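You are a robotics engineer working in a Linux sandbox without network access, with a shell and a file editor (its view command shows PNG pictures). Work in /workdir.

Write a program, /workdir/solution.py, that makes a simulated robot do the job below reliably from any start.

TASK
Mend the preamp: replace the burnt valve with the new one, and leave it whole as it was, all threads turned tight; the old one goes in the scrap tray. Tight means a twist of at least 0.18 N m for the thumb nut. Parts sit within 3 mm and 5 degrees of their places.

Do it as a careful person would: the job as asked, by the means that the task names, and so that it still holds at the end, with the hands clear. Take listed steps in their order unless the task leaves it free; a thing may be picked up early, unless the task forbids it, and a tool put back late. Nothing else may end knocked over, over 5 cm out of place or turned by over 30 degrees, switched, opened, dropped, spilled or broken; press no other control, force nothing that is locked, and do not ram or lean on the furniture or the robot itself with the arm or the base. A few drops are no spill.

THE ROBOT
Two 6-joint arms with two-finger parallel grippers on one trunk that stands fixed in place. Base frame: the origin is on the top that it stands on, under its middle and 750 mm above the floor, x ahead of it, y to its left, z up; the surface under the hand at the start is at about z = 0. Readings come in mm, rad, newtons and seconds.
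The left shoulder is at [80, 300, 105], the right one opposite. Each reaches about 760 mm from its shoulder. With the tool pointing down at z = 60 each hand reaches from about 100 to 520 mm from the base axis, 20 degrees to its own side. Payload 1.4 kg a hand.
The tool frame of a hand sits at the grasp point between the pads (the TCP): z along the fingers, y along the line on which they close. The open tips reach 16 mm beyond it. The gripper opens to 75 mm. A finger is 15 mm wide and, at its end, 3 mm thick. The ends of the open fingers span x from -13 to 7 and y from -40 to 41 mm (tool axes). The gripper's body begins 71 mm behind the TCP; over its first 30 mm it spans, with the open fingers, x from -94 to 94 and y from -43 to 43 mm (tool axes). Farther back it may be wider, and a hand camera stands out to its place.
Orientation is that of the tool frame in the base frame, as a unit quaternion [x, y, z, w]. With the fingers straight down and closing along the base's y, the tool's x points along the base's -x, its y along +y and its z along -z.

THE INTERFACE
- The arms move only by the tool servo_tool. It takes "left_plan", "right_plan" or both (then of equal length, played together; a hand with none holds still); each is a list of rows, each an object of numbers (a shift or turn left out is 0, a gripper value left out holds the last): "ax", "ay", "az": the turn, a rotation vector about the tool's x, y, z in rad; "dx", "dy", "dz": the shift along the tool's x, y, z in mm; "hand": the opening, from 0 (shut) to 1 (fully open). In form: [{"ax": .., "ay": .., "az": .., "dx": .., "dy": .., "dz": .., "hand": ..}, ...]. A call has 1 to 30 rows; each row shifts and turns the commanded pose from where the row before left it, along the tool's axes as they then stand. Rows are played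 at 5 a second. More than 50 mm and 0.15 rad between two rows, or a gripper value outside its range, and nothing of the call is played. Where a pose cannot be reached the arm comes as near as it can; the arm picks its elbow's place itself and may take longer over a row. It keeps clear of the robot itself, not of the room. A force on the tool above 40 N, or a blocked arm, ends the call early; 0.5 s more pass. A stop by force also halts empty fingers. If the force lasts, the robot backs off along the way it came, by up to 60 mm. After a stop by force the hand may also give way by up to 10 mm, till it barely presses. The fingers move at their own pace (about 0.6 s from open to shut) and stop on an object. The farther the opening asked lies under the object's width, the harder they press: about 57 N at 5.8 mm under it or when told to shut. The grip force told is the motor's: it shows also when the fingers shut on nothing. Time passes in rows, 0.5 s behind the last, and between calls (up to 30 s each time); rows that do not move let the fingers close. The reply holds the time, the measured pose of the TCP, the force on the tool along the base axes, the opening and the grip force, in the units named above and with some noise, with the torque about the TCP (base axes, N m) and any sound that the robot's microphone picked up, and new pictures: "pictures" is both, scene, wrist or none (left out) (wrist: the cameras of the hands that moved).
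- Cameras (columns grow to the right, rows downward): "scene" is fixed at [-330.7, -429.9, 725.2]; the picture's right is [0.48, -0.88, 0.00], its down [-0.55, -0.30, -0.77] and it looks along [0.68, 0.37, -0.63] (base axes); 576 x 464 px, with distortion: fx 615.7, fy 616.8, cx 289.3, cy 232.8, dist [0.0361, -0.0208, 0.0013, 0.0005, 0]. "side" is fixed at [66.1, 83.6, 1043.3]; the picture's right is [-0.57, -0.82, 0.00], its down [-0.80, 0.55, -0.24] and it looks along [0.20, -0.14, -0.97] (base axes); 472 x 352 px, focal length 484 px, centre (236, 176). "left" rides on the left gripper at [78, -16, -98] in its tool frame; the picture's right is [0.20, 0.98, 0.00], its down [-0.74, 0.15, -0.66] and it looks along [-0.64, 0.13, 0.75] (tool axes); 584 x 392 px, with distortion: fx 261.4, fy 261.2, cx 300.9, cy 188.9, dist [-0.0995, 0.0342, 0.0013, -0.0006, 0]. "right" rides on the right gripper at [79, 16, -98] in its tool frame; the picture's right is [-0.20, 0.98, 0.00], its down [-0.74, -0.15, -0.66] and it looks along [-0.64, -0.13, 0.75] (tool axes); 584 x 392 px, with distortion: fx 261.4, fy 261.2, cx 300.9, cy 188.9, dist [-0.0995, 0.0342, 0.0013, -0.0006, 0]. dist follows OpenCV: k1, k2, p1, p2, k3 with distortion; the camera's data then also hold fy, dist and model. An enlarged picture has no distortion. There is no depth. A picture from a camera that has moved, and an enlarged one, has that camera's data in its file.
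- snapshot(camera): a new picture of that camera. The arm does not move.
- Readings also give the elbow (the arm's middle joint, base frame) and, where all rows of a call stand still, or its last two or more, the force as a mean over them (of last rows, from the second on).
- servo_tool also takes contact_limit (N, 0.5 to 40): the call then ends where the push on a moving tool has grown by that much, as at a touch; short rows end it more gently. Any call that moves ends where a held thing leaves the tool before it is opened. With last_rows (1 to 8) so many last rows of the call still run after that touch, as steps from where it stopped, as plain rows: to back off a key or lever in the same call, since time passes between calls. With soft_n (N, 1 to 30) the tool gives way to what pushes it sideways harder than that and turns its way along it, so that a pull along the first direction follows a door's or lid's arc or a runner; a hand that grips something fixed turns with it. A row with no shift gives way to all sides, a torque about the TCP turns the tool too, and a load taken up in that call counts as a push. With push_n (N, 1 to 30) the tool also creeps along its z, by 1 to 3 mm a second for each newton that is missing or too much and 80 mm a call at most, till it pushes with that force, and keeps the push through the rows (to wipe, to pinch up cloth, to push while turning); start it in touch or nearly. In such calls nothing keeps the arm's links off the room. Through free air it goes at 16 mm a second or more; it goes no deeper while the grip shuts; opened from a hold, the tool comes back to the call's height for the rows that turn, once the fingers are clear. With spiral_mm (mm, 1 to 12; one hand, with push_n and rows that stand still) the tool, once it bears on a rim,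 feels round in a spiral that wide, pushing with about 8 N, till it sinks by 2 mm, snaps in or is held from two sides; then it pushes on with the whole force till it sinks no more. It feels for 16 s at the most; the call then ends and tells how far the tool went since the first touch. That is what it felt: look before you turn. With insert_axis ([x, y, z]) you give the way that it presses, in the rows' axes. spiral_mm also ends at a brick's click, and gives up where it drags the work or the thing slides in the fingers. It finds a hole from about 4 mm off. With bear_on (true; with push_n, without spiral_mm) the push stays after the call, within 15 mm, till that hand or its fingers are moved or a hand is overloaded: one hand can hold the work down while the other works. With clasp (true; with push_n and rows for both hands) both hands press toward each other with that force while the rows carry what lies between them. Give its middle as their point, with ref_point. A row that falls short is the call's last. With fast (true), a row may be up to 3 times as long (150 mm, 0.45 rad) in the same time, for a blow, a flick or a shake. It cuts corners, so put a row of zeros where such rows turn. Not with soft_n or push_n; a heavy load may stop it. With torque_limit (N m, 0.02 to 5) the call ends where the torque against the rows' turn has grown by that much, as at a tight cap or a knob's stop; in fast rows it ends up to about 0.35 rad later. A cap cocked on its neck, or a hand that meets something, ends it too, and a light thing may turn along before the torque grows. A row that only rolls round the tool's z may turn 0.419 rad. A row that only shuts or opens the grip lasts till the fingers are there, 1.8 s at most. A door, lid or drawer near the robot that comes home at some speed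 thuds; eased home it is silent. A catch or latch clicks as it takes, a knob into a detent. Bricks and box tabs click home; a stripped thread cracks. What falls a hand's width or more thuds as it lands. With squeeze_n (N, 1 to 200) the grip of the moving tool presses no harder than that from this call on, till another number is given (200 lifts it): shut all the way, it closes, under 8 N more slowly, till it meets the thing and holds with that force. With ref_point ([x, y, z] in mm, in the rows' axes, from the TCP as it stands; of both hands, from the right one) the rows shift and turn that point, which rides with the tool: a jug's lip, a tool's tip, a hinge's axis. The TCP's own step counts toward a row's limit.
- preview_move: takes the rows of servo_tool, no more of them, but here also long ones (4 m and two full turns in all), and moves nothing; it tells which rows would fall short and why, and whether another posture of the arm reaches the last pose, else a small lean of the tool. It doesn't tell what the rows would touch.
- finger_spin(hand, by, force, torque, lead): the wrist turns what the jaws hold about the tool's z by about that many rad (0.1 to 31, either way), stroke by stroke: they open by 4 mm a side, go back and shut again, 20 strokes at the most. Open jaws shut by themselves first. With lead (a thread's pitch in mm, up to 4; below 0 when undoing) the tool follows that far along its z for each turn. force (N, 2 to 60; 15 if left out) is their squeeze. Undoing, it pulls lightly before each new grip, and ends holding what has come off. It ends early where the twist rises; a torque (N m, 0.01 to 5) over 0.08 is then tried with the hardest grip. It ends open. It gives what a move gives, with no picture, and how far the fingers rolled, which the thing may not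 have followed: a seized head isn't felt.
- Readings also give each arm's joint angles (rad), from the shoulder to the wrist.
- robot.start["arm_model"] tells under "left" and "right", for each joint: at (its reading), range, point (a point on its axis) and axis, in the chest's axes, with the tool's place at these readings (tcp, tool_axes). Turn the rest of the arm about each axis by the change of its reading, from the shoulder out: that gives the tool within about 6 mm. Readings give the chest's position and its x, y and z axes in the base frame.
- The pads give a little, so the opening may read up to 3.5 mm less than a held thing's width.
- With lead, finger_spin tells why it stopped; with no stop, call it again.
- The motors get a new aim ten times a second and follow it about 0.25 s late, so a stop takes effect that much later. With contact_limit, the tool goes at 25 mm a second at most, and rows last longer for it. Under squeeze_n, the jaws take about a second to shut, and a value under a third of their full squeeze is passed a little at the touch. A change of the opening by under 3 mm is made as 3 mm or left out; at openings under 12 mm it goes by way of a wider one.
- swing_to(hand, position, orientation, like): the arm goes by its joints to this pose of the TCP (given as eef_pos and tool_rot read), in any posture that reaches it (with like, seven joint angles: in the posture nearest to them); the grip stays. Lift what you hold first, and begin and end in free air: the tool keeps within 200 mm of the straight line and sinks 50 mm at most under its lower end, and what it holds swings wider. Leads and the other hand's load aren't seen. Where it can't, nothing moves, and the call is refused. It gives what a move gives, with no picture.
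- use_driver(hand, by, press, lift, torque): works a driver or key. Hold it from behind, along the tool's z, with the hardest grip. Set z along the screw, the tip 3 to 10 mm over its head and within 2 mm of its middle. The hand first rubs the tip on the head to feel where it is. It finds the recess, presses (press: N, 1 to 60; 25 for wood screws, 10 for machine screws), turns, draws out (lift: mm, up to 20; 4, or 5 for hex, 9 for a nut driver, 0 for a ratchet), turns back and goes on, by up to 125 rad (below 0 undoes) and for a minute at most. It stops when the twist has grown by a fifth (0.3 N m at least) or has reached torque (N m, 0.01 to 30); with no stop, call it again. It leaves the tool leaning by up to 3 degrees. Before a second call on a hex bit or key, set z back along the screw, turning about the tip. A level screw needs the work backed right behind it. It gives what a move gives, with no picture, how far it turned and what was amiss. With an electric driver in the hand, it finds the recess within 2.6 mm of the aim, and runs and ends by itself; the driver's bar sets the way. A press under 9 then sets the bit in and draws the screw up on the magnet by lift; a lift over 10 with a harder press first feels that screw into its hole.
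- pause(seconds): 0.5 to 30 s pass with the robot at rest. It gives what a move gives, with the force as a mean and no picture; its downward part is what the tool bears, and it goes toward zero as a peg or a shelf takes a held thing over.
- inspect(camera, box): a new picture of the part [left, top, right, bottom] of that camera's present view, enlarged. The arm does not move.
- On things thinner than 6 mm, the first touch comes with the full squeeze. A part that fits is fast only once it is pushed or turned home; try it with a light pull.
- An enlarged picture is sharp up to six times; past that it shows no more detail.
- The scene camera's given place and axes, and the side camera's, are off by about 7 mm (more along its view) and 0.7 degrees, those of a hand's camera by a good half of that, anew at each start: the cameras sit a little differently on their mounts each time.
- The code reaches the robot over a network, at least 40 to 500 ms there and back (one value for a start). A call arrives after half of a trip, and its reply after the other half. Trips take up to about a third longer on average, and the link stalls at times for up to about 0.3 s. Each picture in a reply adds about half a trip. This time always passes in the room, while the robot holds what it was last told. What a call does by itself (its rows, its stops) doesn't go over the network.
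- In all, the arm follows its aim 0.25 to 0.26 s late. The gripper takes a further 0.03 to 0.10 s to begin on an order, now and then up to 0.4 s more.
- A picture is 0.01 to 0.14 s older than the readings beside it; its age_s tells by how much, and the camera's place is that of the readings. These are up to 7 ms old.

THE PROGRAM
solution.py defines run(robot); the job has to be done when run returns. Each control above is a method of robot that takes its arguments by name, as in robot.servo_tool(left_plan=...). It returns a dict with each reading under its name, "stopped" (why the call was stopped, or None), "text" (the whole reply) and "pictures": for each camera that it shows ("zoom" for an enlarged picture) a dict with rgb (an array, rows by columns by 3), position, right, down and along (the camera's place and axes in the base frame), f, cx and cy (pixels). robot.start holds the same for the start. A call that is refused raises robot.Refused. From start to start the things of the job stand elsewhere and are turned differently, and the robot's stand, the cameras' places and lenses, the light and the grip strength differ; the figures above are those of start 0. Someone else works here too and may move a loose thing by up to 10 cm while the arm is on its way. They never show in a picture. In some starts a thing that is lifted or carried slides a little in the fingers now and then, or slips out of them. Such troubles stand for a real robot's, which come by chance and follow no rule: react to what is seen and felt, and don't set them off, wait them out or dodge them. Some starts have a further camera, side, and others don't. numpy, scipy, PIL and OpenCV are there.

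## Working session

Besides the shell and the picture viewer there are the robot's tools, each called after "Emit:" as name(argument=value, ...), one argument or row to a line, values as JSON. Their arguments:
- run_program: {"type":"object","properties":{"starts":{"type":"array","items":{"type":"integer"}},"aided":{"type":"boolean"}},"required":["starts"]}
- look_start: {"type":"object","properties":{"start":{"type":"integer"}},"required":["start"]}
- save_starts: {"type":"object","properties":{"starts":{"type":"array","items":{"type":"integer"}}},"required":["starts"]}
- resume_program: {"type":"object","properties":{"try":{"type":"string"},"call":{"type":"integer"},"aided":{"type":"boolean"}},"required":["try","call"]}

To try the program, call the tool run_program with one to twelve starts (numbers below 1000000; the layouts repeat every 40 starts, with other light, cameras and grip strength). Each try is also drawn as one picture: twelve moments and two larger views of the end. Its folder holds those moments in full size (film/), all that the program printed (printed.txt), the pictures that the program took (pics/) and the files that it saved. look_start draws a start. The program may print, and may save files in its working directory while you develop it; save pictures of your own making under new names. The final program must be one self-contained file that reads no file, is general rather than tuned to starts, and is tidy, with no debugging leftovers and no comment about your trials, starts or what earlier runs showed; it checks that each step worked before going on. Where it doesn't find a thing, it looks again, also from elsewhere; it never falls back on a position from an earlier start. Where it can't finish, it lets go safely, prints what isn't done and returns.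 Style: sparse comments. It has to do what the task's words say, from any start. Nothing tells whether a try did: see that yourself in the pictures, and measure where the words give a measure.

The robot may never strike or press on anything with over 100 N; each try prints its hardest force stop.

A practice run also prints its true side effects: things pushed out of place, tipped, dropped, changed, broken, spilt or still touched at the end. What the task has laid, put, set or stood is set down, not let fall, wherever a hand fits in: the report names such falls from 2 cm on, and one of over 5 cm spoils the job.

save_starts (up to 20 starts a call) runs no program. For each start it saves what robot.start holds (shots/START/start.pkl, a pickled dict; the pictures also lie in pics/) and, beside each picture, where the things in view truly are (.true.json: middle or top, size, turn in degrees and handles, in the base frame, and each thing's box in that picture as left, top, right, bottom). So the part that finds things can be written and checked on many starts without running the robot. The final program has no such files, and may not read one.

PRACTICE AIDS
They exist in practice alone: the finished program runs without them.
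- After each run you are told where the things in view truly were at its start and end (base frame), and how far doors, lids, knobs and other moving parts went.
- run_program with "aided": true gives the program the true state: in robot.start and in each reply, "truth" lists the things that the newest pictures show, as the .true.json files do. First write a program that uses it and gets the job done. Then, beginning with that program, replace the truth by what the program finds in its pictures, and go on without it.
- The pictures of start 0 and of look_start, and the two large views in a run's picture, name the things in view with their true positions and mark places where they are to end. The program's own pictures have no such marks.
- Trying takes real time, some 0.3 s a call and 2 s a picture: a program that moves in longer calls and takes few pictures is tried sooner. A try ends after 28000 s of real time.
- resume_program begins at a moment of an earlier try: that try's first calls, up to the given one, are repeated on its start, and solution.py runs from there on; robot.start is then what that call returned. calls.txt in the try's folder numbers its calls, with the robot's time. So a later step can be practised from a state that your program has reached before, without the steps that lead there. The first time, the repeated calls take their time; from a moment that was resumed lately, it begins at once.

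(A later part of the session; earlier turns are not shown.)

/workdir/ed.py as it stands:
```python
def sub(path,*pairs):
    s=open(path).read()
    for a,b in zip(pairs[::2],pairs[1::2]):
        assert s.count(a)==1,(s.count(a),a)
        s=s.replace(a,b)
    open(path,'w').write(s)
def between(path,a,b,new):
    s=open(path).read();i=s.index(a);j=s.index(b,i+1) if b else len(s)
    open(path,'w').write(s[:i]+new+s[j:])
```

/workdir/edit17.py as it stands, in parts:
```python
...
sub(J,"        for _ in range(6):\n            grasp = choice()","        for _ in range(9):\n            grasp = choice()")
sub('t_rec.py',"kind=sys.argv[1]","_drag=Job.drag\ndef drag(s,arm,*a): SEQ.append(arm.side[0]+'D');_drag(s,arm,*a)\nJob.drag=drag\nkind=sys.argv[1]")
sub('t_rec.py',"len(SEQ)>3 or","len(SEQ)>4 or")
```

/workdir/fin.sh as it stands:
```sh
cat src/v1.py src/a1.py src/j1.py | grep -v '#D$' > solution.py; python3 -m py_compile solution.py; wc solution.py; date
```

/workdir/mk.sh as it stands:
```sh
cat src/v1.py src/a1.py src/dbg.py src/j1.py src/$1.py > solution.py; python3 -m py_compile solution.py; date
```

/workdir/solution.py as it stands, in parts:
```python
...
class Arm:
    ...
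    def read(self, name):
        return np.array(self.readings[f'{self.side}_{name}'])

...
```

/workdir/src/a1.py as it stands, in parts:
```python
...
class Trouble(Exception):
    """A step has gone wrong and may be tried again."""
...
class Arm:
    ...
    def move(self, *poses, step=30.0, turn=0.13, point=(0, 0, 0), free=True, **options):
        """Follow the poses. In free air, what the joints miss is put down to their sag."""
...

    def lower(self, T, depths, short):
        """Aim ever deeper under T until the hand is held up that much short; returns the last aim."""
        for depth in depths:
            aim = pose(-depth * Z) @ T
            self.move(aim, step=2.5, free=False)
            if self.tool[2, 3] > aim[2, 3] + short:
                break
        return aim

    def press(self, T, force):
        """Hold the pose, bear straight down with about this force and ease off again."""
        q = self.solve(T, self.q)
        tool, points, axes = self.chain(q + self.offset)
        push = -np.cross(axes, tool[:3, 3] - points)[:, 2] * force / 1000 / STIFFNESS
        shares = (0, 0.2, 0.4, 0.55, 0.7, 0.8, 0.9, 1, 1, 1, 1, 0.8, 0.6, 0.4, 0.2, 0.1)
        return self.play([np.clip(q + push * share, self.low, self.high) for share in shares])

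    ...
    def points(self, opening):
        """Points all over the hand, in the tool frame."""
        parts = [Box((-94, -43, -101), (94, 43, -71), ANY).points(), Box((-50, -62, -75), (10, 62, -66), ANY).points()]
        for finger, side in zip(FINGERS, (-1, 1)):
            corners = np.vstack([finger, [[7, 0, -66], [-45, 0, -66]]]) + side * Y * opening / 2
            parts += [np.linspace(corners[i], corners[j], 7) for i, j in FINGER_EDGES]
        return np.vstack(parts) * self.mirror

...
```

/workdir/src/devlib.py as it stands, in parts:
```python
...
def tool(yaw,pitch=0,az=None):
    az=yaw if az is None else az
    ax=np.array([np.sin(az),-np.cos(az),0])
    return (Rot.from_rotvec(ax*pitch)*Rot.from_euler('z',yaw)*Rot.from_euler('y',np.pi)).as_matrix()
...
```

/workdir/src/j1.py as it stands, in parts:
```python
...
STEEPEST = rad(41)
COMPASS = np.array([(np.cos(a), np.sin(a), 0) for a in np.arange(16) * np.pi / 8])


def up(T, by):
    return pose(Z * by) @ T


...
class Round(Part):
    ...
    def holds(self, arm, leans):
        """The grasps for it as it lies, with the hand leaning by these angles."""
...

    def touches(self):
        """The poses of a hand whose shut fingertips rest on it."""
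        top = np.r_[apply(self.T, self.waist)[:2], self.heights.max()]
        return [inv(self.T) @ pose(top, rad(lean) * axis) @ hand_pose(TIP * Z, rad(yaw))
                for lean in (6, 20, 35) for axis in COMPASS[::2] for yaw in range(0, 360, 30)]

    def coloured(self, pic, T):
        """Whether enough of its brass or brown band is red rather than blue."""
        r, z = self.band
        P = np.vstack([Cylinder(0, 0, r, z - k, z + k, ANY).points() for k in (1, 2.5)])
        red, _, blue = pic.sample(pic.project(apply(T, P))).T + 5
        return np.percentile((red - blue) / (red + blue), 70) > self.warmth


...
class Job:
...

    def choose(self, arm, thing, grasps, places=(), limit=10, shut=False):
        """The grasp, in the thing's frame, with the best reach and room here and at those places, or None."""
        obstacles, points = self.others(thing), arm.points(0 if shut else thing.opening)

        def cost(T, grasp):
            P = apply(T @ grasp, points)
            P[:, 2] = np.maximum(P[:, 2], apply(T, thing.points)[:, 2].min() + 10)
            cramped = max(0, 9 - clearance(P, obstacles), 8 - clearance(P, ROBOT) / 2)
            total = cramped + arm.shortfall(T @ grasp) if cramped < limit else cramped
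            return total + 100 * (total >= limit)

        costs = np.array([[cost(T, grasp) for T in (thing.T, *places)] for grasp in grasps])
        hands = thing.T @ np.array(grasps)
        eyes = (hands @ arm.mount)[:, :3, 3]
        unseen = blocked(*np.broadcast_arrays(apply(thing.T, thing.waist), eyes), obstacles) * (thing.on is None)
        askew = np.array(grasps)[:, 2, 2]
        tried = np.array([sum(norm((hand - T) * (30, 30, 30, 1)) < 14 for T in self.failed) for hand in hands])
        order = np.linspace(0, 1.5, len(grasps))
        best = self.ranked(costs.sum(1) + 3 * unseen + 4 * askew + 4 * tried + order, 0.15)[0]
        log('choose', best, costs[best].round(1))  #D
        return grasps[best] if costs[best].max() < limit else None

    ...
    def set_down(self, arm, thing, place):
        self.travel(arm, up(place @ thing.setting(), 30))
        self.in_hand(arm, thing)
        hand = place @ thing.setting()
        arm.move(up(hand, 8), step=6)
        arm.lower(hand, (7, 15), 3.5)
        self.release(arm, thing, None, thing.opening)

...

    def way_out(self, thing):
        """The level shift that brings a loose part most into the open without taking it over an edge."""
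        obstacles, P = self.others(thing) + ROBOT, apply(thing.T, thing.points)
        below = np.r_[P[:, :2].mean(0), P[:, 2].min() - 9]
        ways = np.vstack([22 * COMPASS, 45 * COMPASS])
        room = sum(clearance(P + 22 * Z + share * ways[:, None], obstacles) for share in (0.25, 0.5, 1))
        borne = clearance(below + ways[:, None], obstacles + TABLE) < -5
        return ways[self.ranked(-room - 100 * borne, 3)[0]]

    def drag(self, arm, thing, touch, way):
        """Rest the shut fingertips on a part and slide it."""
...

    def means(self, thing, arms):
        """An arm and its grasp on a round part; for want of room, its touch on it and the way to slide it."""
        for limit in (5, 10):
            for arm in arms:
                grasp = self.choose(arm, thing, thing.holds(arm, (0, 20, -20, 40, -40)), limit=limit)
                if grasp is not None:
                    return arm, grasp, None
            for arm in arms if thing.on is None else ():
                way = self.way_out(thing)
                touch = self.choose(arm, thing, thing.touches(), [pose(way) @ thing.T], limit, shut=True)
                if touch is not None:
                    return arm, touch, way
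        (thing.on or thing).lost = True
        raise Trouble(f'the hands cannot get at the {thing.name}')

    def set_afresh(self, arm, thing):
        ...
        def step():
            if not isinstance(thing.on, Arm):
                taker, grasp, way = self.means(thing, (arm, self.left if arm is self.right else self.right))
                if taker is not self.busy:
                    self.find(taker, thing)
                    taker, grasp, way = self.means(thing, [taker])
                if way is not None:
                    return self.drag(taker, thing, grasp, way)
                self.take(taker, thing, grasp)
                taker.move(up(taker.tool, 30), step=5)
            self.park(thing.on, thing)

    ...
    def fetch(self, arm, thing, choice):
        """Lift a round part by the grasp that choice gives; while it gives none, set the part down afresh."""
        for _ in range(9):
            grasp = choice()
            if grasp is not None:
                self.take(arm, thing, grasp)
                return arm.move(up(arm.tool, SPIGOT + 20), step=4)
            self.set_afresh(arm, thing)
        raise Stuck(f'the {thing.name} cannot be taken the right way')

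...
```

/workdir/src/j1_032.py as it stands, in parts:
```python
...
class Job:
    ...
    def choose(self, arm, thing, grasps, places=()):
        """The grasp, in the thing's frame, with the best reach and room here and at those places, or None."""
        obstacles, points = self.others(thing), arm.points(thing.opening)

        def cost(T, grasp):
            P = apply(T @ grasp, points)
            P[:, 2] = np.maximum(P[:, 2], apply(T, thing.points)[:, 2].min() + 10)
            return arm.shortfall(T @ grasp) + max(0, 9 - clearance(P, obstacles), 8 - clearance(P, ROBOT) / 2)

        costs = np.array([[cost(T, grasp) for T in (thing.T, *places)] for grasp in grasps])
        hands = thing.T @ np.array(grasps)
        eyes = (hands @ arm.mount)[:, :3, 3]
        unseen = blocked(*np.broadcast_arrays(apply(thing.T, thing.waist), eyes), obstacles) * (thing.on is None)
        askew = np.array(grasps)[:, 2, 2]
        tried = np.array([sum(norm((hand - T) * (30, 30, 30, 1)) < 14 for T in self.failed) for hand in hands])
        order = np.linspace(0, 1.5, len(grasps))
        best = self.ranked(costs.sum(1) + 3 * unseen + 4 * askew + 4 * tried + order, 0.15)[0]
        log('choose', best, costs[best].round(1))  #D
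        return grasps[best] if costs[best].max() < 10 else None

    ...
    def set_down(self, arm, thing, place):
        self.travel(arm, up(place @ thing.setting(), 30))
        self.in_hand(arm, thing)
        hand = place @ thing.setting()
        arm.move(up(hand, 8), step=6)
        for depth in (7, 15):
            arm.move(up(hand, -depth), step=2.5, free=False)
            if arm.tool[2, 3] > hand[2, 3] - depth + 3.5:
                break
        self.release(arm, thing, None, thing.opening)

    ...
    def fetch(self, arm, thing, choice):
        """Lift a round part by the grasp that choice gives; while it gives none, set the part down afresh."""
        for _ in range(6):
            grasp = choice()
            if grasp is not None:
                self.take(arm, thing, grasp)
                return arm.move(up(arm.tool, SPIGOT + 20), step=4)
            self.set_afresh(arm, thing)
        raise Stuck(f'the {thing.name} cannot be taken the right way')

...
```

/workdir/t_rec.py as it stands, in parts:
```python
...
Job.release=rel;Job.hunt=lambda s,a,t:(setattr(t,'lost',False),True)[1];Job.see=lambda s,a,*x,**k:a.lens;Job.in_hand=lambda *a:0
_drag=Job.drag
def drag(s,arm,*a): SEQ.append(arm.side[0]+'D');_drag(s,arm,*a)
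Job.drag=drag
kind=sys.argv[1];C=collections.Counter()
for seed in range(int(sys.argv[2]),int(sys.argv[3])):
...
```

```bash
cd /workdir && cp src/j1.py src/j1_036.py && cp src/a1.py src/a1_036.py && cat > edit21.py <<'EOF'
from ed import *
J='src/j1.py';A='src/a1.py'
sub(J,"COMPASS = np.array([(np.cos(a), np.sin(a), 0) for a in np.arange(16) * np.pi / 8])\n","")
between(J,"    def touches(self):","    def coloured(","")
sub(J,"def choose(self, arm, thing, grasps, places=(), limit=10, shut=False):","def choose(self, arm, thing, grasps, places=(), limit=10):",
 "arm.points(0 if shut else thing.opening)","arm.points(thing.opening)",
 "        arm.lower(hand, (7, 15), 3.5)\n","""        for depth in (7, 15):
            arm.move(up(hand, -depth), step=2.5, free=False)
            if arm.tool[2, 3] > hand[2, 3] - depth + 3.5:
                break
""",
 "        for _ in range(9):\n            grasp = choice()","        for _ in range(6):\n            grasp = choice()")
between(J,"    def way_out(self, thing):","        (thing.on or thing).lost = True\n        raise Trouble(f'the hands cannot",'''    def means(self, thing, arms):
        """One of these arms and its grasp on a round part; a cramped grasp only if there is no other."""
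        for limit in (5, 10):
            for arm in arms:
                grasp = self.choose(arm, thing, thing.holds(arm, (0, 20, -20, 40, -40)), limit=limit)
                if grasp is not None:
                    return arm, grasp
''')
sub(J,"taker, grasp, way = self.means(thing, (arm,","taker, grasp = self.means(thing, (arm,",
 "taker, grasp, way = self.means(thing, [taker])","taker, grasp = self.means(thing, [taker])",
 "                if way is not None:\n                    return self.drag(taker, thing, grasp, way)\n","")
between(A,"    def lower(self, T, depths, short):","    def press(","")
sub('t_rec.py',"_drag=Job.drag\n","","def drag(s,arm,*a): SEQ.append(arm.side[0]+'D');_drag(s,arm,*a)\n","","Job.drag=drag\n","")
EOF
python3 edit21.py && diff src/j1_032.py src/j1.py; diff src/a1_030.py src/a1.py; sh mk.sh e7; timeout 550 python3 fake.py 0 | tail -5
```

```text
251,253c251,258
<         """A test whether a pose leaves a round part resting on the table or on something."""
<         solids = self.others(thing, self.tray, *self.load(self.busy)) + TABLE
<         return lambda T: abs(clearance(apply(T, thing.points), solids)) < 8
---
>         """A test whether a pose leaves a round part resting on something. The holder's wood can pass for a nut."""
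>         solids, wood = self.others(thing, self.tray, *self.load(self.busy)) + TABLE, [Placed(HOLDER[0], self.holder.T)]
> 
>         def test(T):
>             P = apply(T, thing.points)
>             return abs(clearance(P, solids)) < 8 and (isinstance(thing, Valve) or clearance(P, wood) > 5)
> 
>         return test
427c432
<     def choose(self, arm, thing, grasps, places=()):
---
>     def choose(self, arm, thing, grasps, places=(), limit=10):
434c439,441
<             return arm.shortfall(T @ grasp) + max(0, 9 - clearance(P, obstacles), 8 - clearance(P, ROBOT) / 2)
---
>             cramped = max(0, 9 - clearance(P, obstacles), 8 - clearance(P, ROBOT) / 2)
>             total = cramped + arm.shortfall(T @ grasp) if cramped < limit else cramped
>             return total + 100 * (total >= limit)
445c452
<         return grasps[best] if costs[best].max() < 10 else None
---
>         return grasps[best] if costs[best].max() < limit else None
513,515c520,528
<     def set_afresh(self, arm, thing):
<         """Take a round part as it lies and set it down in the open, nearer to upright if it isn't."""
<         helper = self.left if arm is self.right else self.right
---
>     def means(self, thing, arms):
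>         """One of these arms and its grasp on a round part; a cramped grasp only if there is no other."""
>         for limit in (5, 10):
>             for arm in arms:
>                 grasp = self.choose(arm, thing, thing.holds(arm, (0, 20, -20, 40, -40)), limit=limit)
>                 if grasp is not None:
>                     return arm, grasp
>         (thing.on or thing).lost = True
>         raise Trouble(f'the hands cannot get at the {thing.name}')
516a530,531
>     def set_afresh(self, arm, thing):
>         """Move a round part out into the open, and nearer to upright if it isn't."""
519,521c534,537
<                 taker, grasp = arm, self.choose(arm, thing, thing.holds(arm, (0, 20, -20, 40, -40)))
<                 if grasp is None:
<                     taker, grasp = helper, self.choose(helper, thing, thing.holds(helper, [0]))
---
>                 taker, grasp = self.means(thing, (arm, self.left if arm is self.right else self.right))
>                 if taker is not self.busy:
>                     self.find(taker, thing)
>                     taker, grasp = self.means(thing, [taker])
100,102c100,103
<         """How far the arm stays from T: degrees of lean, and as many again for each mm."""
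<         off = inv(T) @ self.forward(self.solve(T, self.zero) + self.offset)
<         return np.degrees(norm(turn_of(off))) + norm(off[:3, 3])
---
>         """How far the arm stays from T, in degrees plus mm; a wrist too near the other shoulder adds to that."""
>         tool, joints, _ = self.chain(self.solve(T, self.zero) + self.offset)
>         room = min(norm((joint - self.pivots[1] * (1, -1, 1))[:2]) for joint in joints[3:])
>         return np.degrees(norm(turn_of(inv(T) @ tool))) + norm((T - tool)[:3, 3]) + max(0, 135 - room)
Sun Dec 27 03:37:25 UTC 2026
choose 0 [0. 0. 0.]
choose 8 [1.1]
choose 0 [0.]
The preamp is mended.
cpu 27 s, robot 560 s
```

```bash
cd /workdir && sh fin.sh && awk 'length>120' solution.py | wc -l && grep -n "log(\|note(\|tru(\|checkpoint\|truth\|open(" solution.py; python3 - <<'EOF'
import ast,re
src=open('solution.py').read();t=ast.parse(src)
names=set()
for n in ast.walk(t):
    if isinstance(n,(ast.FunctionDef,ast.ClassDef)): names.add(n.name)
    if isinstance(n,ast.Name) and isinstance(n.ctx,ast.Store): names.add(n.id)
    if isinstance(n,ast.Attribute) and isinstance(n.ctx,ast.Store): names.add(n.attr)
    if isinstance(n,ast.alias): names.add((n.asname or n.name).split('.')[0])
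print([n for n in names if len(re.findall(r'\b'+n+r'\b',src))<2])
EOF
sed -n 1,60p solution.py; cp solution.py src/sol_037.py
```

```text
 1751 10600 84237 solution.py
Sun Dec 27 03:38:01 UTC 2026
0
['run']
"""Mend the preamp: nuts off, cage off, burnt valve to the tray, new valve in, cage on, nuts tight.

Things are located by fitting their outlines to the hand cameras' pictures. Poses are 4 x 4 matrices in mm.
"""
from contextlib import suppress

import cv2
import numpy as np
from scipy.ndimage import gaussian_filter1d
from scipy.optimize import least_squares
from scipy.spatial.transform import Rotation

rad = np.radians
X, Y, Z = np.eye(3)


# ---------------------------------------------------------------- poses

def pose(p=(0, 0, 0), turn=(0, 0, 0)):
    T = np.eye(4)
    T[:3, :3] = cv2.Rodrigues(np.array(turn, float))[0]
    T[:3, 3] = p
    return T


def inv(T):
    out = np.eye(4)
    out[:3, :3] = T[:3, :3].T
    out[:3, 3] = -T[:3, :3].T @ T[:3, 3]
    return out


def apply(T, P):
    return np.asarray(P, float) @ T[:3, :3].T + T[:3, 3]


def turn_of(T):
    return Rotation.from_matrix(T[:3, :3]).as_rotvec()


def yaw_of(T):
    return np.arctan2(T[1, 0], T[0, 0])


def wrap(a, period=2 * np.pi):
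    return (a + period / 2) % period - period / 2


def unit(v):
    return v / np.maximum(np.linalg.norm(v, axis=-1, keepdims=True), 1e-9)


def norm(v):
    return float(np.linalg.norm(v))


def frame(axes, p):
    T = np.eye(4)
    T[:3, :3] = Rotation.from_matrix(np.column_stack(axes)).as_matrix()
    T[:3, 3] = p
```

Emit:
run_program(
  starts=[406,407,412,414,415,416,419,405,409,411],
)

```text
start 406: the program ran to its end; ended at 991 s after 493 calls; force stops 0; side effects: none; picture: runs/037_start406/film.png
truly, at the start (base frame, mm): preamp middle [307.0, -150.0, 64.0], turned -91.0 degrees; valve cage middle [308.0, -110.0, 75.0], turned -91.0 degrees; valve middle [308.0, -84.0, 73.0], turned -91.0 degrees; valve middle [271.0, 208.0, 42.0], turned -107.0 degrees; thumb nut middle [309.0, -49.0, 121.0], turned -91.0 degrees; thumb nut middle [306.0, -171.0, 121.0], turned -91.0 degrees; burnt valve middle [307.0, -136.0, 73.0], turned -91.0 degrees; scrap tray inside top [261.0, -365.0, 4.0], turned -93.0 degrees; green plug middle [452.0, 309.0, 7.0], turned -90.0 degrees; red lead middle [334.0, 329.0, 4.0]; green plug middle [452.0, 349.0, 7.0], turned -90.0 degrees; blue lead middle [334.0, 389.0, 4.0]; red plug middle [242.0, 309.0, 7.0], turned -90.0 degrees; valve holder middle [271.0, 208.0, 10.0], turned -107.0 degrees; green lead middle [545.0, 329.0, 4.0]; red plug middle [242.0, 349.0, 7.0], turned -90.0 degrees
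truly, at the end (base frame, mm): preamp middle [307.0, -150.0, 64.0], turned -91.0 degrees; valve cage middle [307.0, -110.0, 75.0], turned -91.0 degrees; valve middle [308.0, -84.0, 73.0], turned -91.0 degrees; valve middle [307.0, -136.0, 73.0], turned -91.0 degrees; thumb nut middle [309.0, -49.0, 121.0], turned -76.0 degrees; thumb nut middle [306.0, -171.0, 121.0], turned -108.0 degrees; burnt valve middle [267.0, -360.0, 20.0], turned 76.0 degrees; scrap tray inside top [261.0, -365.0, 4.0], turned -93.0 degrees; red plug middle [242.0, 349.0, 7.0], turned -90.0 degrees; scrap tray middle [261.0, -365.0, 15.0], turned -93.0 degrees; blue plug middle [242.0, 369.0, 7.0], turned -90.0 degrees; red plug middle [242.0, 309.0, 7.0], turned -90.0 degrees; red lead middle [334.0, 329.0, 4.0]; blue plug middle [242.0, 409.0, 7.0], turned -90.0 degrees; blue lead middle [334.0, 389.0, 4.0]; yellow plug middle [242.0, 429.0, 7.0], turned -90.0 degrees
The preamp is mended.

start 407: the program ran to its end; ended at 835 s after 445 calls; force stops 0; side effects: none; picture: runs/037_start407/film.png
truly, at the start (base frame, mm): preamp middle [299.0, -141.0, 64.0], turned -76.0 degrees; valve cage middle [289.0, -102.0, 75.0], turned -76.0 degrees; valve middle [280.0, 224.0, 42.0], turned -89.0 degrees; thumb nut middle [274.0, -43.0, 121.0], turned -76.0 degrees; thumb nut middle [304.0, -161.0, 121.0], turned -76.0 degrees; scrap tray inside top [297.0, -369.0, 4.0], turned -88.0 degrees; green plug middle [452.0, 309.0, 7.0], turned -90.0 degrees; red lead middle [334.0, 329.0, 4.0]; green plug middle [452.0, 349.0, 7.0], turned -90.0 degrees; blue lead middle [334.0, 389.0, 4.0]; scrap tray middle [297.0, -369.0, 15.0], turned -88.0 degrees; valve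 holder middle [280.0, 224.0, 10.0], turned -89.0 degrees; red plug middle [242.0, 309.0, 7.0], turned -90.0 degrees; green lead middle [545.0, 329.0, 4.0]; red plug middle [242.0, 349.0, 7.0], turned -90.0 degrees; blue plug middle [242.0, 369.0, 7.0], turned -90.0 degrees
truly, at the end (base frame, mm): preamp middle [299.0, -140.0, 64.0], turned -76.0 degrees; valve cage middle [290.0, -102.0, 75.0], turned -76.0 degrees; valve middle [283.0, -76.0, 73.0], turned -76.0 degrees; valve middle [296.0, -127.0, 73.0], turned -78.0 degrees; thumb nut middle [275.0, -42.0, 121.0], turned -66.0 degrees; thumb nut middle [304.0, -161.0, 121.0], turned -72.0 degrees; burnt valve middle [301.0, -369.0, 19.0], turned 77.0 degrees; scrap tray inside top [297.0, -369.0, 4.0], turned -88.0 degrees; red plug middle [242.0, 349.0, 7.0], turned -90.0 degrees; red plug middle [242.0, 309.0, 7.0], turned -90.0 degrees; blue plug middle [242.0, 369.0, 7.0], turned -90.0 degrees; scrap tray middle [297.0, -369.0, 15.0], turned -88.0 degrees; red lead middle [334.0, 329.0, 4.0]; blue plug middle [242.0, 409.0, 7.0], turned -90.0 degrees; blue lead middle [334.0, 389.0, 4.0]; yellow plug middle [242.0, 429.0, 7.0], turned -90.0 degrees
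The preamp is mended.

start 412: the program ran to its end; ended at 869 s after 437 calls; force stops 0; side effects: none; picture: runs/037_start412/film.png
truly, at the start (base frame, mm): preamp middle [268.0, -144.0, 64.0], turned -103.0 degrees; valve cage middle [277.0, -105.0, 75.0], turned -103.0 degrees; valve middle [283.0, -80.0, 73.0], turned -103.0 degrees; valve middle [319.0, 206.0, 42.0], turned -56.0 degrees; thumb nut middle [291.0, -46.0, 121.0], turned -103.0 degrees; thumb nut middle [263.0, -165.0, 121.0], turned -103.0 degrees; burnt valve middle [271.0, -131.0, 73.0], turned -103.0 degrees; green plug middle [452.0, 309.0, 7.0], turned -90.0 degrees; red lead middle [334.0, 329.0, 4.0]; green plug middle [452.0, 349.0, 7.0], turned -90.0 degrees; blue lead middle [334.0, 389.0, 4.0]; valve holder middle [319.0, 206.0, 10.0], turned -56.0 degrees; scrap tray middle [292.0, -378.0, 15.0], turned -91.0 degrees; red plug middle [242.0, 309.0, 7.0], turned -90.0 degrees; green lead middle [545.0, 329.0, 4.0]; red plug middle [242.0, 349.0, 7.0], turned -90.0 degrees
truly, at the end (base frame, mm): preamp middle [268.0, -144.0, 64.0], turned -103.0 degrees; valve cage middle [277.0, -105.0, 75.0], turned -103.0 degrees; valve middle [283.0, -80.0, 73.0], turned -103.0 degrees; valve middle [271.0, -130.0, 73.0], turned -103.0 degrees; thumb nut middle [291.0, -46.0, 121.0], turned -97.0 degrees; thumb nut middle [263.0, -165.0, 121.0], turned -97.0 degrees; burnt valve middle [295.0, -377.0, 19.0], turned 74.0 degrees; scrap tray inside top [292.0, -378.0, 4.0], turned -91.0 degrees; red plug middle [242.0, 349.0, 7.0], turned -90.0 degrees; blue plug middle [242.0, 369.0, 7.0], turned -90.0 degrees; red plug middle [242.0, 309.0, 7.0],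 turned -90.0 degrees; scrap tray middle [292.0, -378.0, 15.0], turned -91.0 degrees; blue plug middle [242.0, 409.0, 7.0], turned -90.0 degrees; red lead middle [334.0, 329.0, 4.0]; blue lead middle [334.0, 389.0, 4.0]; yellow plug middle [242.0, 429.0, 7.0], turned -90.0 degrees
The preamp is mended.

start 414: the program ran to its end; ended at 1018 s after 486 calls; force stops 0; side effects: none; picture: runs/037_start414/film.png
truly, at the start (base frame, mm): preamp middle [292.0, -146.0, 64.0], turned -79.0 degrees; valve cage middle [284.0, -107.0, 75.0], turned -79.0 degrees; valve middle [279.0, -81.0, 73.0], turned -79.0 degrees; valve middle [300.0, 209.0, 42.0], turned -86.0 degrees; thumb nut middle [273.0, -47.0, 121.0], turned -79.0 degrees; thumb nut middle [296.0, -166.0, 121.0], turned -79.0 degrees; burnt valve middle [289.0, -132.0, 73.0], turned -79.0 degrees; scrap tray inside top [269.0, -372.0, 4.0], turned -89.0 degrees; green plug middle [452.0, 309.0, 7.0], turned -90.0 degrees; red lead middle [334.0, 329.0, 4.0]; green plug middle [452.0, 349.0, 7.0], turned -90.0 degrees; blue lead middle [334.0, 389.0, 4.0]; valve holder middle [300.0, 209.0, 10.0], turned -86.0 degrees; red plug middle [242.0, 309.0, 7.0], turned -90.0 degrees; scrap tray middle [269.0, -372.0, 15.0], turned -89.0 degrees; green lead middle [545.0, 329.0, 4.0]
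truly, at the end (base frame, mm): preamp middle [292.0, -146.0, 64.0], turned -79.0 degrees; valve cage middle [285.0, -107.0, 75.0], turned -79.0 degrees; valve middle [279.0, -81.0, 73.0], turned -79.0 degrees; valve middle [289.0, -132.0, 73.0], turned -79.0 degrees; thumb nut middle [273.0, -47.0, 121.0], turned -73.0 degrees; thumb nut middle [296.0, -166.0, 121.0], turned -82.0 degrees; burnt valve middle [273.0, -372.0, 19.0], turned 76.0 degrees; scrap tray inside top [269.0, -372.0, 4.0], turned -89.0 degrees; red plug middle [242.0, 349.0, 7.0], turned -90.0 degrees; blue plug middle [242.0, 369.0, 7.0], turned -90.0 degrees; red plug middle [242.0, 309.0, 7.0], turned -90.0 degrees; scrap tray middle [269.0, -372.0, 15.0], turned -89.0 degrees; red lead middle [334.0, 329.0, 4.0]; blue plug middle [242.0, 409.0, 7.0], turned -90.0 degrees; blue lead middle [334.0, 389.0, 4.0]; white plug middle [242.0, -461.0, 7.0], turned -90.0 degrees
The preamp is mended.

start 415: the program ran to its end; ended at 880 s after 440 calls; force stops 0; side effects: none; picture: runs/037_start415/film.png
truly, at the start (base frame, mm): preamp middle [297.0, -139.0, 64.0], turned -102.0 degrees; valve cage middle [306.0, -99.0, 75.0], turned -102.0 degrees; valve middle [311.0, -74.0, 73.0], turned -102.0 degrees; valve middle [310.0, 223.0, 42.0], turned -88.0 degrees; thumb nut middle [319.0, -40.0, 121.0], turned -102.0 degrees; thumb nut middle [292.0, -159.0, 121.0], turned -102.0 degrees; burnt valve middle [300.0, -125.0, 73.0], turned -102.0 degrees; scrap tray inside top [282.0, -365.0, 4.0], turned -91.0 degrees; green plug middle [452.0, 309.0, 7.0], turned -90.0 degrees; red lead middle [334.0, 329.0, 4.0]; green plug middle [452.0, 349.0, 7.0], turned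 -90.0 degrees; valve holder middle [310.0, 223.0, 10.0], turned -88.0 degrees; blue lead middle [334.0, 389.0, 4.0]; scrap tray middle [282.0, -365.0, 15.0], turned -91.0 degrees; red plug middle [242.0, 309.0, 7.0], turned -90.0 degrees; green lead middle [545.0, 329.0, 4.0]
truly, at the end (base frame, mm): preamp middle [297.0, -138.0, 64.0], turned -102.0 degrees; valve cage middle [306.0, -99.0, 75.0], turned -102.0 degrees; valve middle [311.0, -74.0, 73.0], turned -102.0 degrees; valve middle [300.0, -125.0, 73.0], turned -103.0 degrees; thumb nut middle [318.0, -40.0, 121.0], turned -53.0 degrees; thumb nut middle [292.0, -159.0, 121.0], turned -95.0 degrees; burnt valve middle [285.0, -364.0, 19.0], turned 74.0 degrees; scrap tray inside top [282.0, -365.0, 4.0], turned -91.0 degrees; red plug middle [242.0, 349.0, 7.0], turned -90.0 degrees; red plug middle [242.0, 309.0, 7.0], turned -90.0 degrees; blue plug middle [242.0, 369.0, 7.0], turned -90.0 degrees; scrap tray middle [282.0, -365.0, 15.0], turned -91.0 degrees; red lead middle [334.0, 329.0, 4.0]; blue plug middle [242.0, 409.0, 7.0], turned -90.0 degrees; blue lead middle [334.0, 389.0, 4.0]; yellow plug middle [242.0, 429.0, 7.0], turned -90.0 degrees
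The preamp is mended.

start 416: the program ran to its end; ended at 913 s after 440 calls; force stops 0; side effects: none; picture: runs/037_start416/film.png
truly, at the start (base frame, mm): preamp middle [306.0, -142.0, 64.0], turned -98.0 degrees; valve cage middle [312.0, -102.0, 75.0], turned -98.0 degrees; valve middle [316.0, -77.0, 73.0], turned -98.0 degrees; valve middle [312.0, 186.0, 42.0], turned -68.0 degrees; thumb nut middle [321.0, -42.0, 121.0], turned -98.0 degrees; thumb nut middle [303.0, -163.0, 121.0], turned -98.0 degrees; burnt valve middle [308.0, -128.0, 73.0], turned -98.0 degrees; scrap tray inside top [302.0, -375.0, 4.0], turned -91.0 degrees; green plug middle [452.0, 309.0, 7.0], turned -90.0 degrees; red lead middle [334.0, 329.0, 4.0]; green plug middle [452.0, 349.0, 7.0], turned -90.0 degrees; blue lead middle [334.0, 389.0, 4.0]; scrap tray middle [302.0, -375.0, 15.0], turned -91.0 degrees; valve holder middle [312.0, 186.0, 10.0], turned -68.0 degrees; red plug middle [242.0, 309.0, 7.0], turned -90.0 degrees; green lead middle [545.0, 329.0, 4.0]
truly, at the end (base frame, mm): preamp middle [306.0, -142.0, 64.0], turned -98.0 degrees; valve cage middle [312.0, -102.0, 75.0], turned -98.0 degrees; valve middle [316.0, -76.0, 73.0], turned -98.0 degrees; valve middle [308.0, -128.0, 73.0], turned -98.0 degrees; thumb nut middle [320.0, -42.0, 121.0], turned -47.0 degrees; thumb nut middle [303.0, -163.0, 121.0], turned -87.0 degrees; burnt valve middle [308.0, -374.0, 19.0], turned 73.0 degrees; scrap tray inside top [302.0, -375.0, 4.0], turned -91.0 degrees; red plug middle [242.0, 349.0, 7.0], turned -90.0 degrees; blue plug middle [242.0, 369.0, 7.0], turned -90.0 degrees; scrap tray middle [302.0, -375.0, 15.0],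 turned -91.0 degrees; red plug middle [242.0, 309.0, 7.0], turned -90.0 degrees; blue plug middle [242.0, 409.0, 7.0], turned -90.0 degrees; red lead middle [334.0, 329.0, 4.0]; blue lead middle [334.0, 389.0, 4.0]; yellow plug middle [242.0, 429.0, 7.0], turned -90.0 degrees
The preamp is mended.

start 419: the program ran to its end; ended at 1853 s after 806 calls; force stops 0; side effects: none; picture: runs/037_start419/film.png
truly, at the start (base frame, mm): preamp middle [233.0, -145.0, 64.0], turned -100.0 degrees; valve cage middle [239.0, -105.0, 75.0], turned -100.0 degrees; valve middle [244.0, -80.0, 73.0], turned -100.0 degrees; valve middle [310.0, 188.0, 42.0], turned -93.0 degrees; thumb nut middle [250.0, -45.0, 121.0], turned -100.0 degrees; thumb nut middle [229.0, -166.0, 121.0], turned -100.0 degrees; burnt valve middle [235.0, -131.0, 73.0], turned -100.0 degrees; green plug middle [452.0, 309.0, 7.0], turned -90.0 degrees; red lead middle [334.0, 329.0, 4.0]; green plug middle [452.0, 349.0, 7.0], turned -90.0 degrees; blue lead middle [334.0, 389.0, 4.0]; valve holder middle [310.0, 188.0, 10.0], turned -93.0 degrees; red plug middle [242.0, 309.0, 7.0], turned -90.0 degrees; scrap tray middle [261.0, -364.0, 15.0], turned -89.0 degrees; green lead middle [545.0, 329.0, 4.0]; red plug middle [242.0, 349.0, 7.0], turned -90.0 degrees
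truly, at the end (base frame, mm): preamp middle [233.0, -145.0, 64.0], turned -100.0 degrees; valve cage middle [240.0, -106.0, 75.0], turned -100.0 degrees; valve middle [244.0, -80.0, 73.0], turned -100.0 degrees; valve middle [235.0, -131.0, 73.0], turned -100.0 degrees; thumb nut middle [250.0, -45.0, 121.0], turned -145.0 degrees; thumb nut middle [229.0, -165.0, 121.0], turned -120.0 degrees; burnt valve middle [264.0, -364.0, 19.0], turned 76.0 degrees; scrap tray inside top [261.0, -364.0, 4.0], turned -89.0 degrees; red plug middle [242.0, 349.0, 7.0], turned -90.0 degrees; blue plug middle [242.0, 369.0, 7.0], turned -90.0 degrees; scrap tray middle [261.0, -364.0, 15.0], turned -89.0 degrees; red plug middle [242.0, 309.0, 7.0], turned -90.0 degrees; red lead middle [334.0, 329.0, 4.0]; blue plug middle [242.0, 409.0, 7.0], turned -90.0 degrees; blue lead middle [334.0, 389.0, 4.0]; yellow plug middle [242.0, 429.0, 7.0], turned -90.0 degrees
Stopped, because a nut is tight but not down on the cage. Not done: tightening the first nut.

start 405: the program ran to its end; ended at 1021 s after 456 calls; force stops 0; side effects: none; picture: runs/037_start405/film.png
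truly, at the start (base frame, mm): preamp middle [227.0, -157.0, 64.0], turned -87.0 degrees; valve cage middle [225.0, -117.0, 75.0], turned -87.0 degrees; valve middle [285.0, 207.0, 42.0], turned -66.0 degrees; thumb nut middle [222.0, -56.0, 121.0], turned -87.0 degrees; thumb nut middle [228.0, -178.0, 121.0], turned -87.0 degrees; scrap tray inside top [300.0, -368.0, 4.0], turned -90.0 degrees; green plug middle [452.0, 309.0, 7.0], turned -90.0 degrees; red lead middle [334.0, 329.0, 4.0]; green plug middle [452.0, 349.0, 7.0], turned -90.0 degrees; blue lead middle [334.0, 389.0, 4.0]; valve holder middle [285.0, 207.0, 10.0], turned -66.0 degrees; red plug middle [242.0, 309.0, 7.0], turned -90.0 degrees; green lead middle [545.0, 329.0, 4.0]; red plug middle [242.0, 349.0, 7.0], turned -90.0 degrees; blue plug middle [242.0, 369.0, 7.0], turned -90.0 degrees; yellow lead middle [334.0, 449.0, 4.0]
truly, at the end (base frame, mm): preamp middle [227.0, -157.0, 64.0], turned -87.0 degrees; valve cage middle [226.0, -117.0, 75.0], turned -87.0 degrees; valve middle [224.0, -91.0, 73.0], turned -87.0 degrees; valve middle [227.0, -143.0, 73.0], turned -87.0 degrees; thumb nut middle [222.0, -56.0, 121.0], turned -85.0 degrees; thumb nut middle [228.0, -177.0, 121.0], turned -84.0 degrees; burnt valve middle [304.0, -365.0, 20.0], turned 75.0 degrees; scrap tray inside top [300.0, -368.0, 4.0], turned -90.0 degrees; red plug middle [242.0, 349.0, 7.0], turned -90.0 degrees; blue plug middle [242.0, 369.0, 7.0], turned -90.0 degrees; scrap tray middle [300.0, -368.0, 15.0], turned -90.0 degrees; red plug middle [242.0, 309.0, 7.0], turned -90.0 degrees; red lead middle [334.0, 329.0, 4.0]; blue lead middle [334.0, 389.0, 4.0]; yellow plug middle [242.0, 469.0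, 7.0], turned -90.0 degrees; white plug middle [242.0, -461.0, 7.0], turned -90.0 degrees
The preamp is mended.

start 409: the program ran to its end; ended at 1030 s after 478 calls; force stops 0; side effects: none; picture: runs/037_start409/film.png
truly, at the start (base frame, mm): preamp middle [303.0, -153.0, 64.0], turned -92.0 degrees; valve cage middle [304.0, -113.0, 75.0], turned -92.0 degrees; valve middle [305.0, -87.0, 73.0], turned -92.0 degrees; valve middle [314.0, 215.0, 42.0], turned -98.0 degrees; thumb nut middle [306.0, -52.0, 121.0], turned -92.0 degrees; thumb nut middle [303.0, -174.0, 121.0], turned -92.0 degrees; burnt valve middle [304.0, -139.0, 73.0], turned -92.0 degrees; scrap tray inside top [296.0, -372.0, 4.0], turned -89.0 degrees; green plug middle [452.0, 309.0, 7.0], turned -90.0 degrees; red lead middle [334.0, 329.0, 4.0]; green plug middle [452.0, 349.0, 7.0], turned -90.0 degrees; valve holder middle [314.0, 215.0, 10.0], turned -98.0 degrees; blue lead middle [334.0, 389.0, 4.0]; scrap tray middle [296.0, -372.0, 15.0], turned -89.0 degrees; red plug middle [242.0, 309.0, 7.0], turned -90.0 degrees; green lead middle [545.0, 329.0, 4.0]
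truly, at the end (base frame, mm): preamp middle [303.0, -153.0, 64.0], turned -92.0 degrees; valve cage middle [305.0, -113.0, 75.0], turned -91.0 degrees; valve middle [305.0, -87.0, 73.0], turned -92.0 degrees; valve middle [304.0, -139.0, 73.0], turned -92.0 degrees; thumb nut middle [306.0, -52.0, 121.0], turned -5.0 degrees; thumb nut middle [303.0, -174.0, 121.0], turned -82.0 degrees; burnt valve middle [300.0, -372.0, 19.0], turned 75.0 degrees; scrap tray inside top [296.0, -372.0, 4.0], turned -89.0 degrees; red plug middle [242.0, 349.0, 7.0], turned -90.0 degrees; blue plug middle [242.0, 369.0, 7.0], turned -90.0 degrees; scrap tray middle [296.0, -372.0, 15.0], turned -89.0 degrees; red plug middle [242.0, 309.0, 7.0], turned -90.0 degrees; blue plug middle [242.0, 409.0, 7.0], turned -90.0 degrees; red lead middle [334.0, 329.0, 4.0]; blue lead middle [334.0, 389.0, 4.0]; yellow plug middle [242.0, 429.0, 7.0], turned -90.0 degrees
The preamp is mended.

start 411: the program ran to its end; ended at 936 s after 467 calls; force stops 0; side effects: none; picture: runs/037_start411/film.png
truly, at the start (base frame, mm): preamp middle [247.0, -138.0, 64.0], turned -102.0 degrees; valve cage middle [255.0, -99.0, 75.0], turned -102.0 degrees; valve middle [308.0, 187.0, 42.0], turned -94.0 degrees; thumb nut middle [267.0, -40.0, 121.0], turned -102.0 degrees; thumb nut middle [243.0, -159.0, 121.0], turned -102.0 degrees; scrap tray inside top [285.0, -363.0, 4.0], turned -88.0 degrees; green plug middle [452.0, 309.0, 7.0], turned -90.0 degrees; red lead middle [334.0, 329.0, 4.0]; green plug middle [452.0, 349.0, 7.0], turned -90.0 degrees; blue lead middle [334.0, 389.0, 4.0]; scrap tray middle [285.0, -363.0, 15.0], turned -88.0 degrees; valve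 holder middle [308.0, 187.0, 10.0], turned -94.0 degrees; red plug middle [242.0, 309.0, 7.0], turned -90.0 degrees; green lead middle [545.0, 329.0, 4.0]; red plug middle [242.0, 349.0, 7.0], turned -90.0 degrees; blue plug middle [242.0, 369.0, 7.0], turned -90.0 degrees
truly, at the end (base frame, mm): preamp middle [247.0, -138.0, 64.0], turned -102.0 degrees; valve cage middle [255.0, -99.0, 75.0], turned -101.0 degrees; valve middle [260.0, -74.0, 73.0], turned -102.0 degrees; valve middle [250.0, -125.0, 73.0], turned -101.0 degrees; thumb nut middle [267.0, -40.0, 121.0], turned -93.0 degrees; thumb nut middle [243.0, -159.0, 121.0], turned -120.0 degrees; burnt valve middle [290.0, -362.0, 19.0], turned 77.0 degrees; scrap tray inside top [285.0, -363.0, 4.0], turned -88.0 degrees; scrap tray middle [285.0, -363.0, 15.0], turned -88.0 degrees; red plug middle [242.0, 349.0, 7.0], turned -90.0 degrees; blue plug middle [242.0, 369.0, 7.0], turned -90.0 degrees; red plug middle [242.0, 309.0, 7.0], turned -90.0 degrees; red lead middle [334.0, 329.0, 4.0]; blue plug middle [242.0, 409.0, 7.0], turned -90.0 degrees; blue lead middle [334.0, 389.0, 4.0]; yellow plug middle [242.0, 429.0, 7.0], turned -90.0 degrees
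The preamp is mended.
```

```bash
cd /workdir; ls runs/037_start409 | head; tail -42 runs/037_start409/calls.txt | cut -c1-260
```

```text
calls.txt
film
film.png
pics
printed.txt
solution.py
437 918.0 s servo_tool
438 918.2 s snapshot
439 926.6 s servo_tool
440 930.2 s servo_tool
441 931.1 s servo_tool
442 934.6 s servo_tool
443 934.9 s snapshot
444 943.6 s servo_tool
445 950.5 s servo_tool
446 952.8 s servo_tool
447 953.8 s servo_tool
448 957.4 s servo_tool
449 957.8 s snapshot
450 966.0 s servo_tool
451 972.9 s servo_tool
452 975.1 s servo_tool
453 976.0 s servo_tool
454 979.6 s servo_tool
455 979.8 s snapshot
456 987.6 s servo_tool
457 994.6 s servo_tool
458 996.6 s servo_tool
459 997.6 s servo_tool
460 1000.9 s servo_tool
461 1001.1 s snapshot
462 1008.9 s servo_tool
463 1010.4 s servo_tool
464 1011.3 s servo_tool
465 1012.3 s servo_tool
466 1013.2 s servo_tool
467 1014.1 s servo_tool
468 1015.1 s servo_tool
469 1016.0 s servo_tool
470 1016.9 s servo_tool
471 1017.9 s servo_tool
472 1018.8 s servo_tool
473 1019.9 s servo_tool
474 1020.8 s servo_tool
475 1021.9 s servo_tool
476 1023.6 s servo_tool
477 1024.0 s snapshot
478 1029.4 s servo_tool
```

View /workdir/runs/037_start419/film.png

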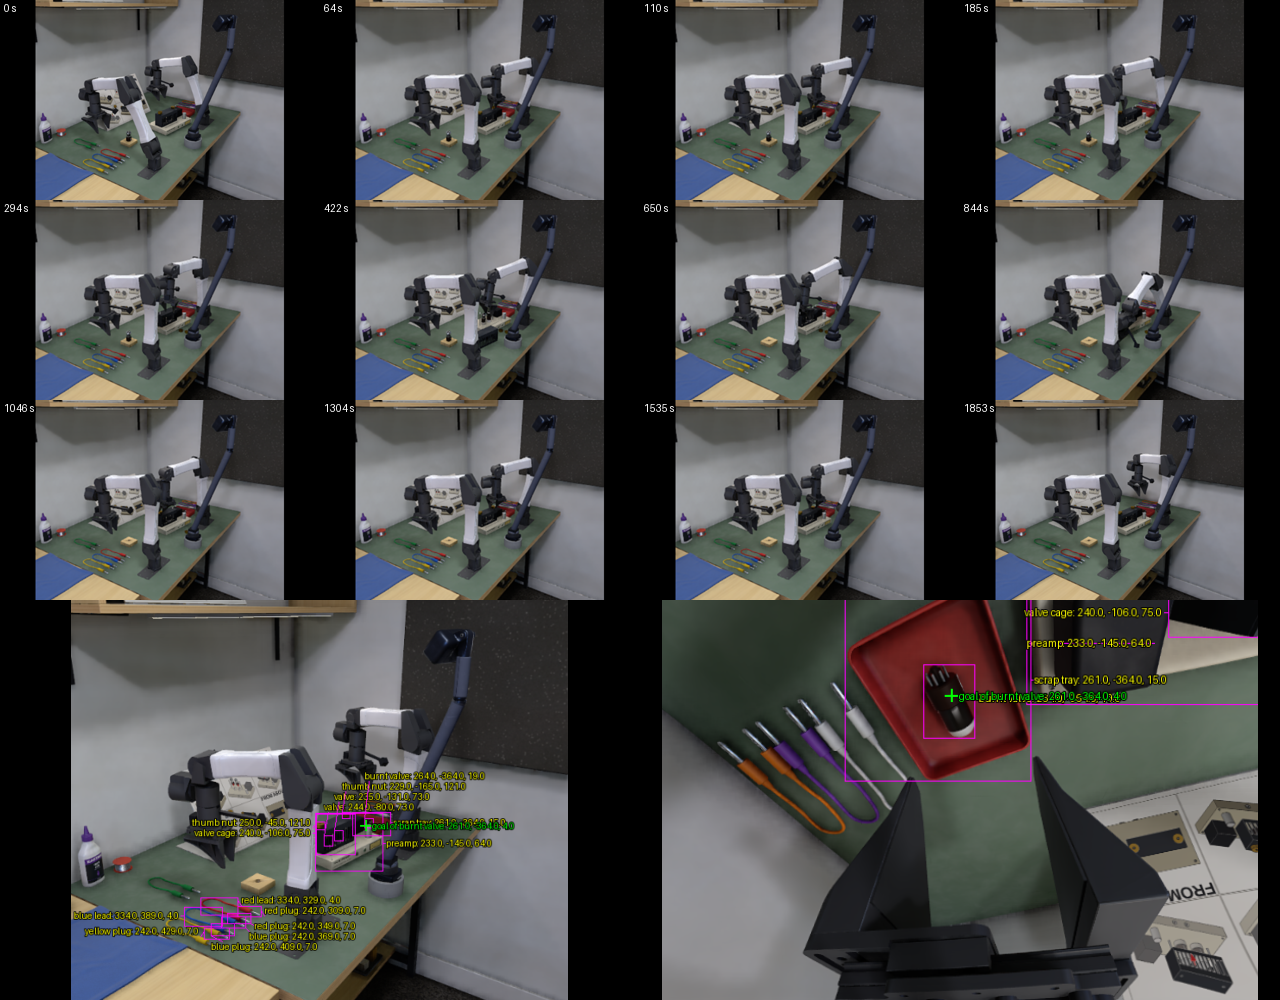

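```bash
cd /workdir && cat src/dbg.py src/e15.py src/e7.py; grep -h "tighten" runs/032_*/printed.txt | head -30; grep -l "tighten" runs/*/printed.txt | wc -l
```

```text
# ---- development only
import pickle,time,os,json
np.set_printoptions(precision=2,suppress=True,linewidth=220)
T00=time.time()
def log(*a):
    with open('log.txt','a') as f: print(*a,file=f)
_call=Arm.call
NCALL=[0]
def _dcall(self,name,**kw):
    r=_call(self,name,**kw);NCALL[0]+=1
    extra=[l for l in r['text'].split('\n') if not l.startswith(('left_','right_','t:','chest','left joints','right joints','stops so far'))]
    o=' '.join(f"{k[:5]}={len(v) if k.endswith('plan') else v}" for k,v in kw.items() if v is not False)
    if self.side+'_width' in r: log(' ',NCALL[0],o,'t',r['t'],'rt %d'%(time.time()-T00),self.tool[:3,3].round(1),'F',self.read('contact_force'),'T',self.read('ft_torque'),'w',self.width,self.read('finger_force'),'lag',np.degrees(self.aim-self.q).round(1),r['stopped'] or '',extra or '')
    if self.side+'_width' in r:
        with open('calls.jsonl','a') as f: f.write(json.dumps(dict(n=NCALL[0],side=self.side,q=self.q.tolist(),aim=self.aim.tolist(),F=self.read('contact_force').tolist(),T=self.read('ft_torque').tolist(),cut=bool(r['stopped'])))+'\n')
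    return r
Arm.call=_dcall
_pic=Arm.picture
TAG=[''];NPIC=[0]
def _dpic(self,box=None):
    p=_pic(self,box);NCALL[0]+=1
    d={k:v for k,v in p.__dict__.items()}
    d['rgb']=cv2.imencode('.png',p.rgb.astype(np.uint8))[1];d['hidden']=cv2.imencode('.png',p.hidden)[1]
    p.index=NPIC[0];NPIC[0]+=1
    with open('pics.pkl','ab') as f: pickle.dump(dict(tag=TAG[0],pic=d,side=self.side,q=self.q,offset=self.offset.copy(),mount=self.mount,tool=self.tool,width=self.width,call=NCALL[0]),f)
    return p
Arm.picture=_dpic
def note(pic,name,T,outline=None):
    with open('fits.pkl','ab') as f: pickle.dump((pic.index,name,(T,outline(inv(T)[:3,3]) if outline else None),cv2.imencode('.png',pic.hidden)[1]),f)
def tru(arm,names=('thumb nut','valve cage','valve','burnt valve','preamp','valve holder','scrap tray'),camera='scene'):
    r=arm.robot.snapshot(camera=camera);NCALL[0]+=1
    log('  TRUTH',[(t['name'],t['centre'],t['yaw'],t['tilt']) for t in r.get('truth',[]) if t['name'] in names])
class _P(pickle.Pickler):
    def persistent_id(self,o):
        if o is self.robot: return 'robot'
        if isinstance(o,type) and globals().get(o.__name__) is o: return o.__name__
class _U(pickle.Unpickler):
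    def persistent_load(self,k): return self.robot if k=='robot' else globals()[k]
def _flat(o,seen):
    if type(o).__name__ in ('Job','Arm','Picture','Thing','Part','Nut','Valve','Box','Cylinder','Placed','Dome') :
        if id(o) in seen: return ('@ref',id(o))
        seen[id(o)]=1
        return ('@obj',id(o),type(o).__name__,{k:_flat(v,seen) for k,v in o.__dict__.items() if k!='robot'})
    if isinstance(o,list): return [_flat(v,seen) for v in o]
    if isinstance(o,dict): return {k:_flat(v,seen) for k,v in o.items() if k not in('pictures','truth')}
    return o
def _unflat(o,seen,robot):
    if isinstance(o,tuple) and o and isinstance(o[0],str) and o[0]=='@ref': return seen[o[1]]
    if isinstance(o,tuple) and o and isinstance(o[0],str) and o[0]=='@obj':
        x=object.__new__(globals()[o[2]]);seen[o[1]]=x;x.robot=robot
        x.__dict__.update({k:_unflat(v,seen,robot) for k,v in o[3].items()});return x
    if isinstance(o,list): return [_unflat(v,seen,robot) for v in o]
    if isinstance(o,dict): return {k:_unflat(v,seen,robot) for k,v in o.items()}
    return o
def checkpoint(job,name):
    TAG[0]=name;log('CHECK',name,'call',NCALL[0])
    pickle.dump((_flat(job,{}),NCALL[0]),open(f'ck_{name}.pkl','wb'))
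def restore(robot,path):
    o,NCALL[0]=pickle.load(open(path,'rb'));job=_unflat(o,{},robot)
    job.right.readings=job.left.readings
    for t in job.nuts: t.solids=NUT
    for t in job.valves+[job.new]: t.solids=VALVE
    return job
def guarded(f):
    def run(robot):
        try: f(robot)
        except Exception as e:
            import traceback;log(traceback.format_exc());print('EXC',repr(e)[:150])
    return run
@guarded
def run(robot):
    job=restore(robot,'/workdir/runs/032_start263/ck_caged.pkl')
    for k in (1,):
        job.attempt(job.fetch,job.right,job.nuts[k],lambda:job.nut_grasp(job.nuts[k]))
    tru(job.right)
    print('done')
run=guarded(run)
Stopped, because the thumb nut is not where it was. Not done: tightening the second nut; tightening the first nut.
15
```

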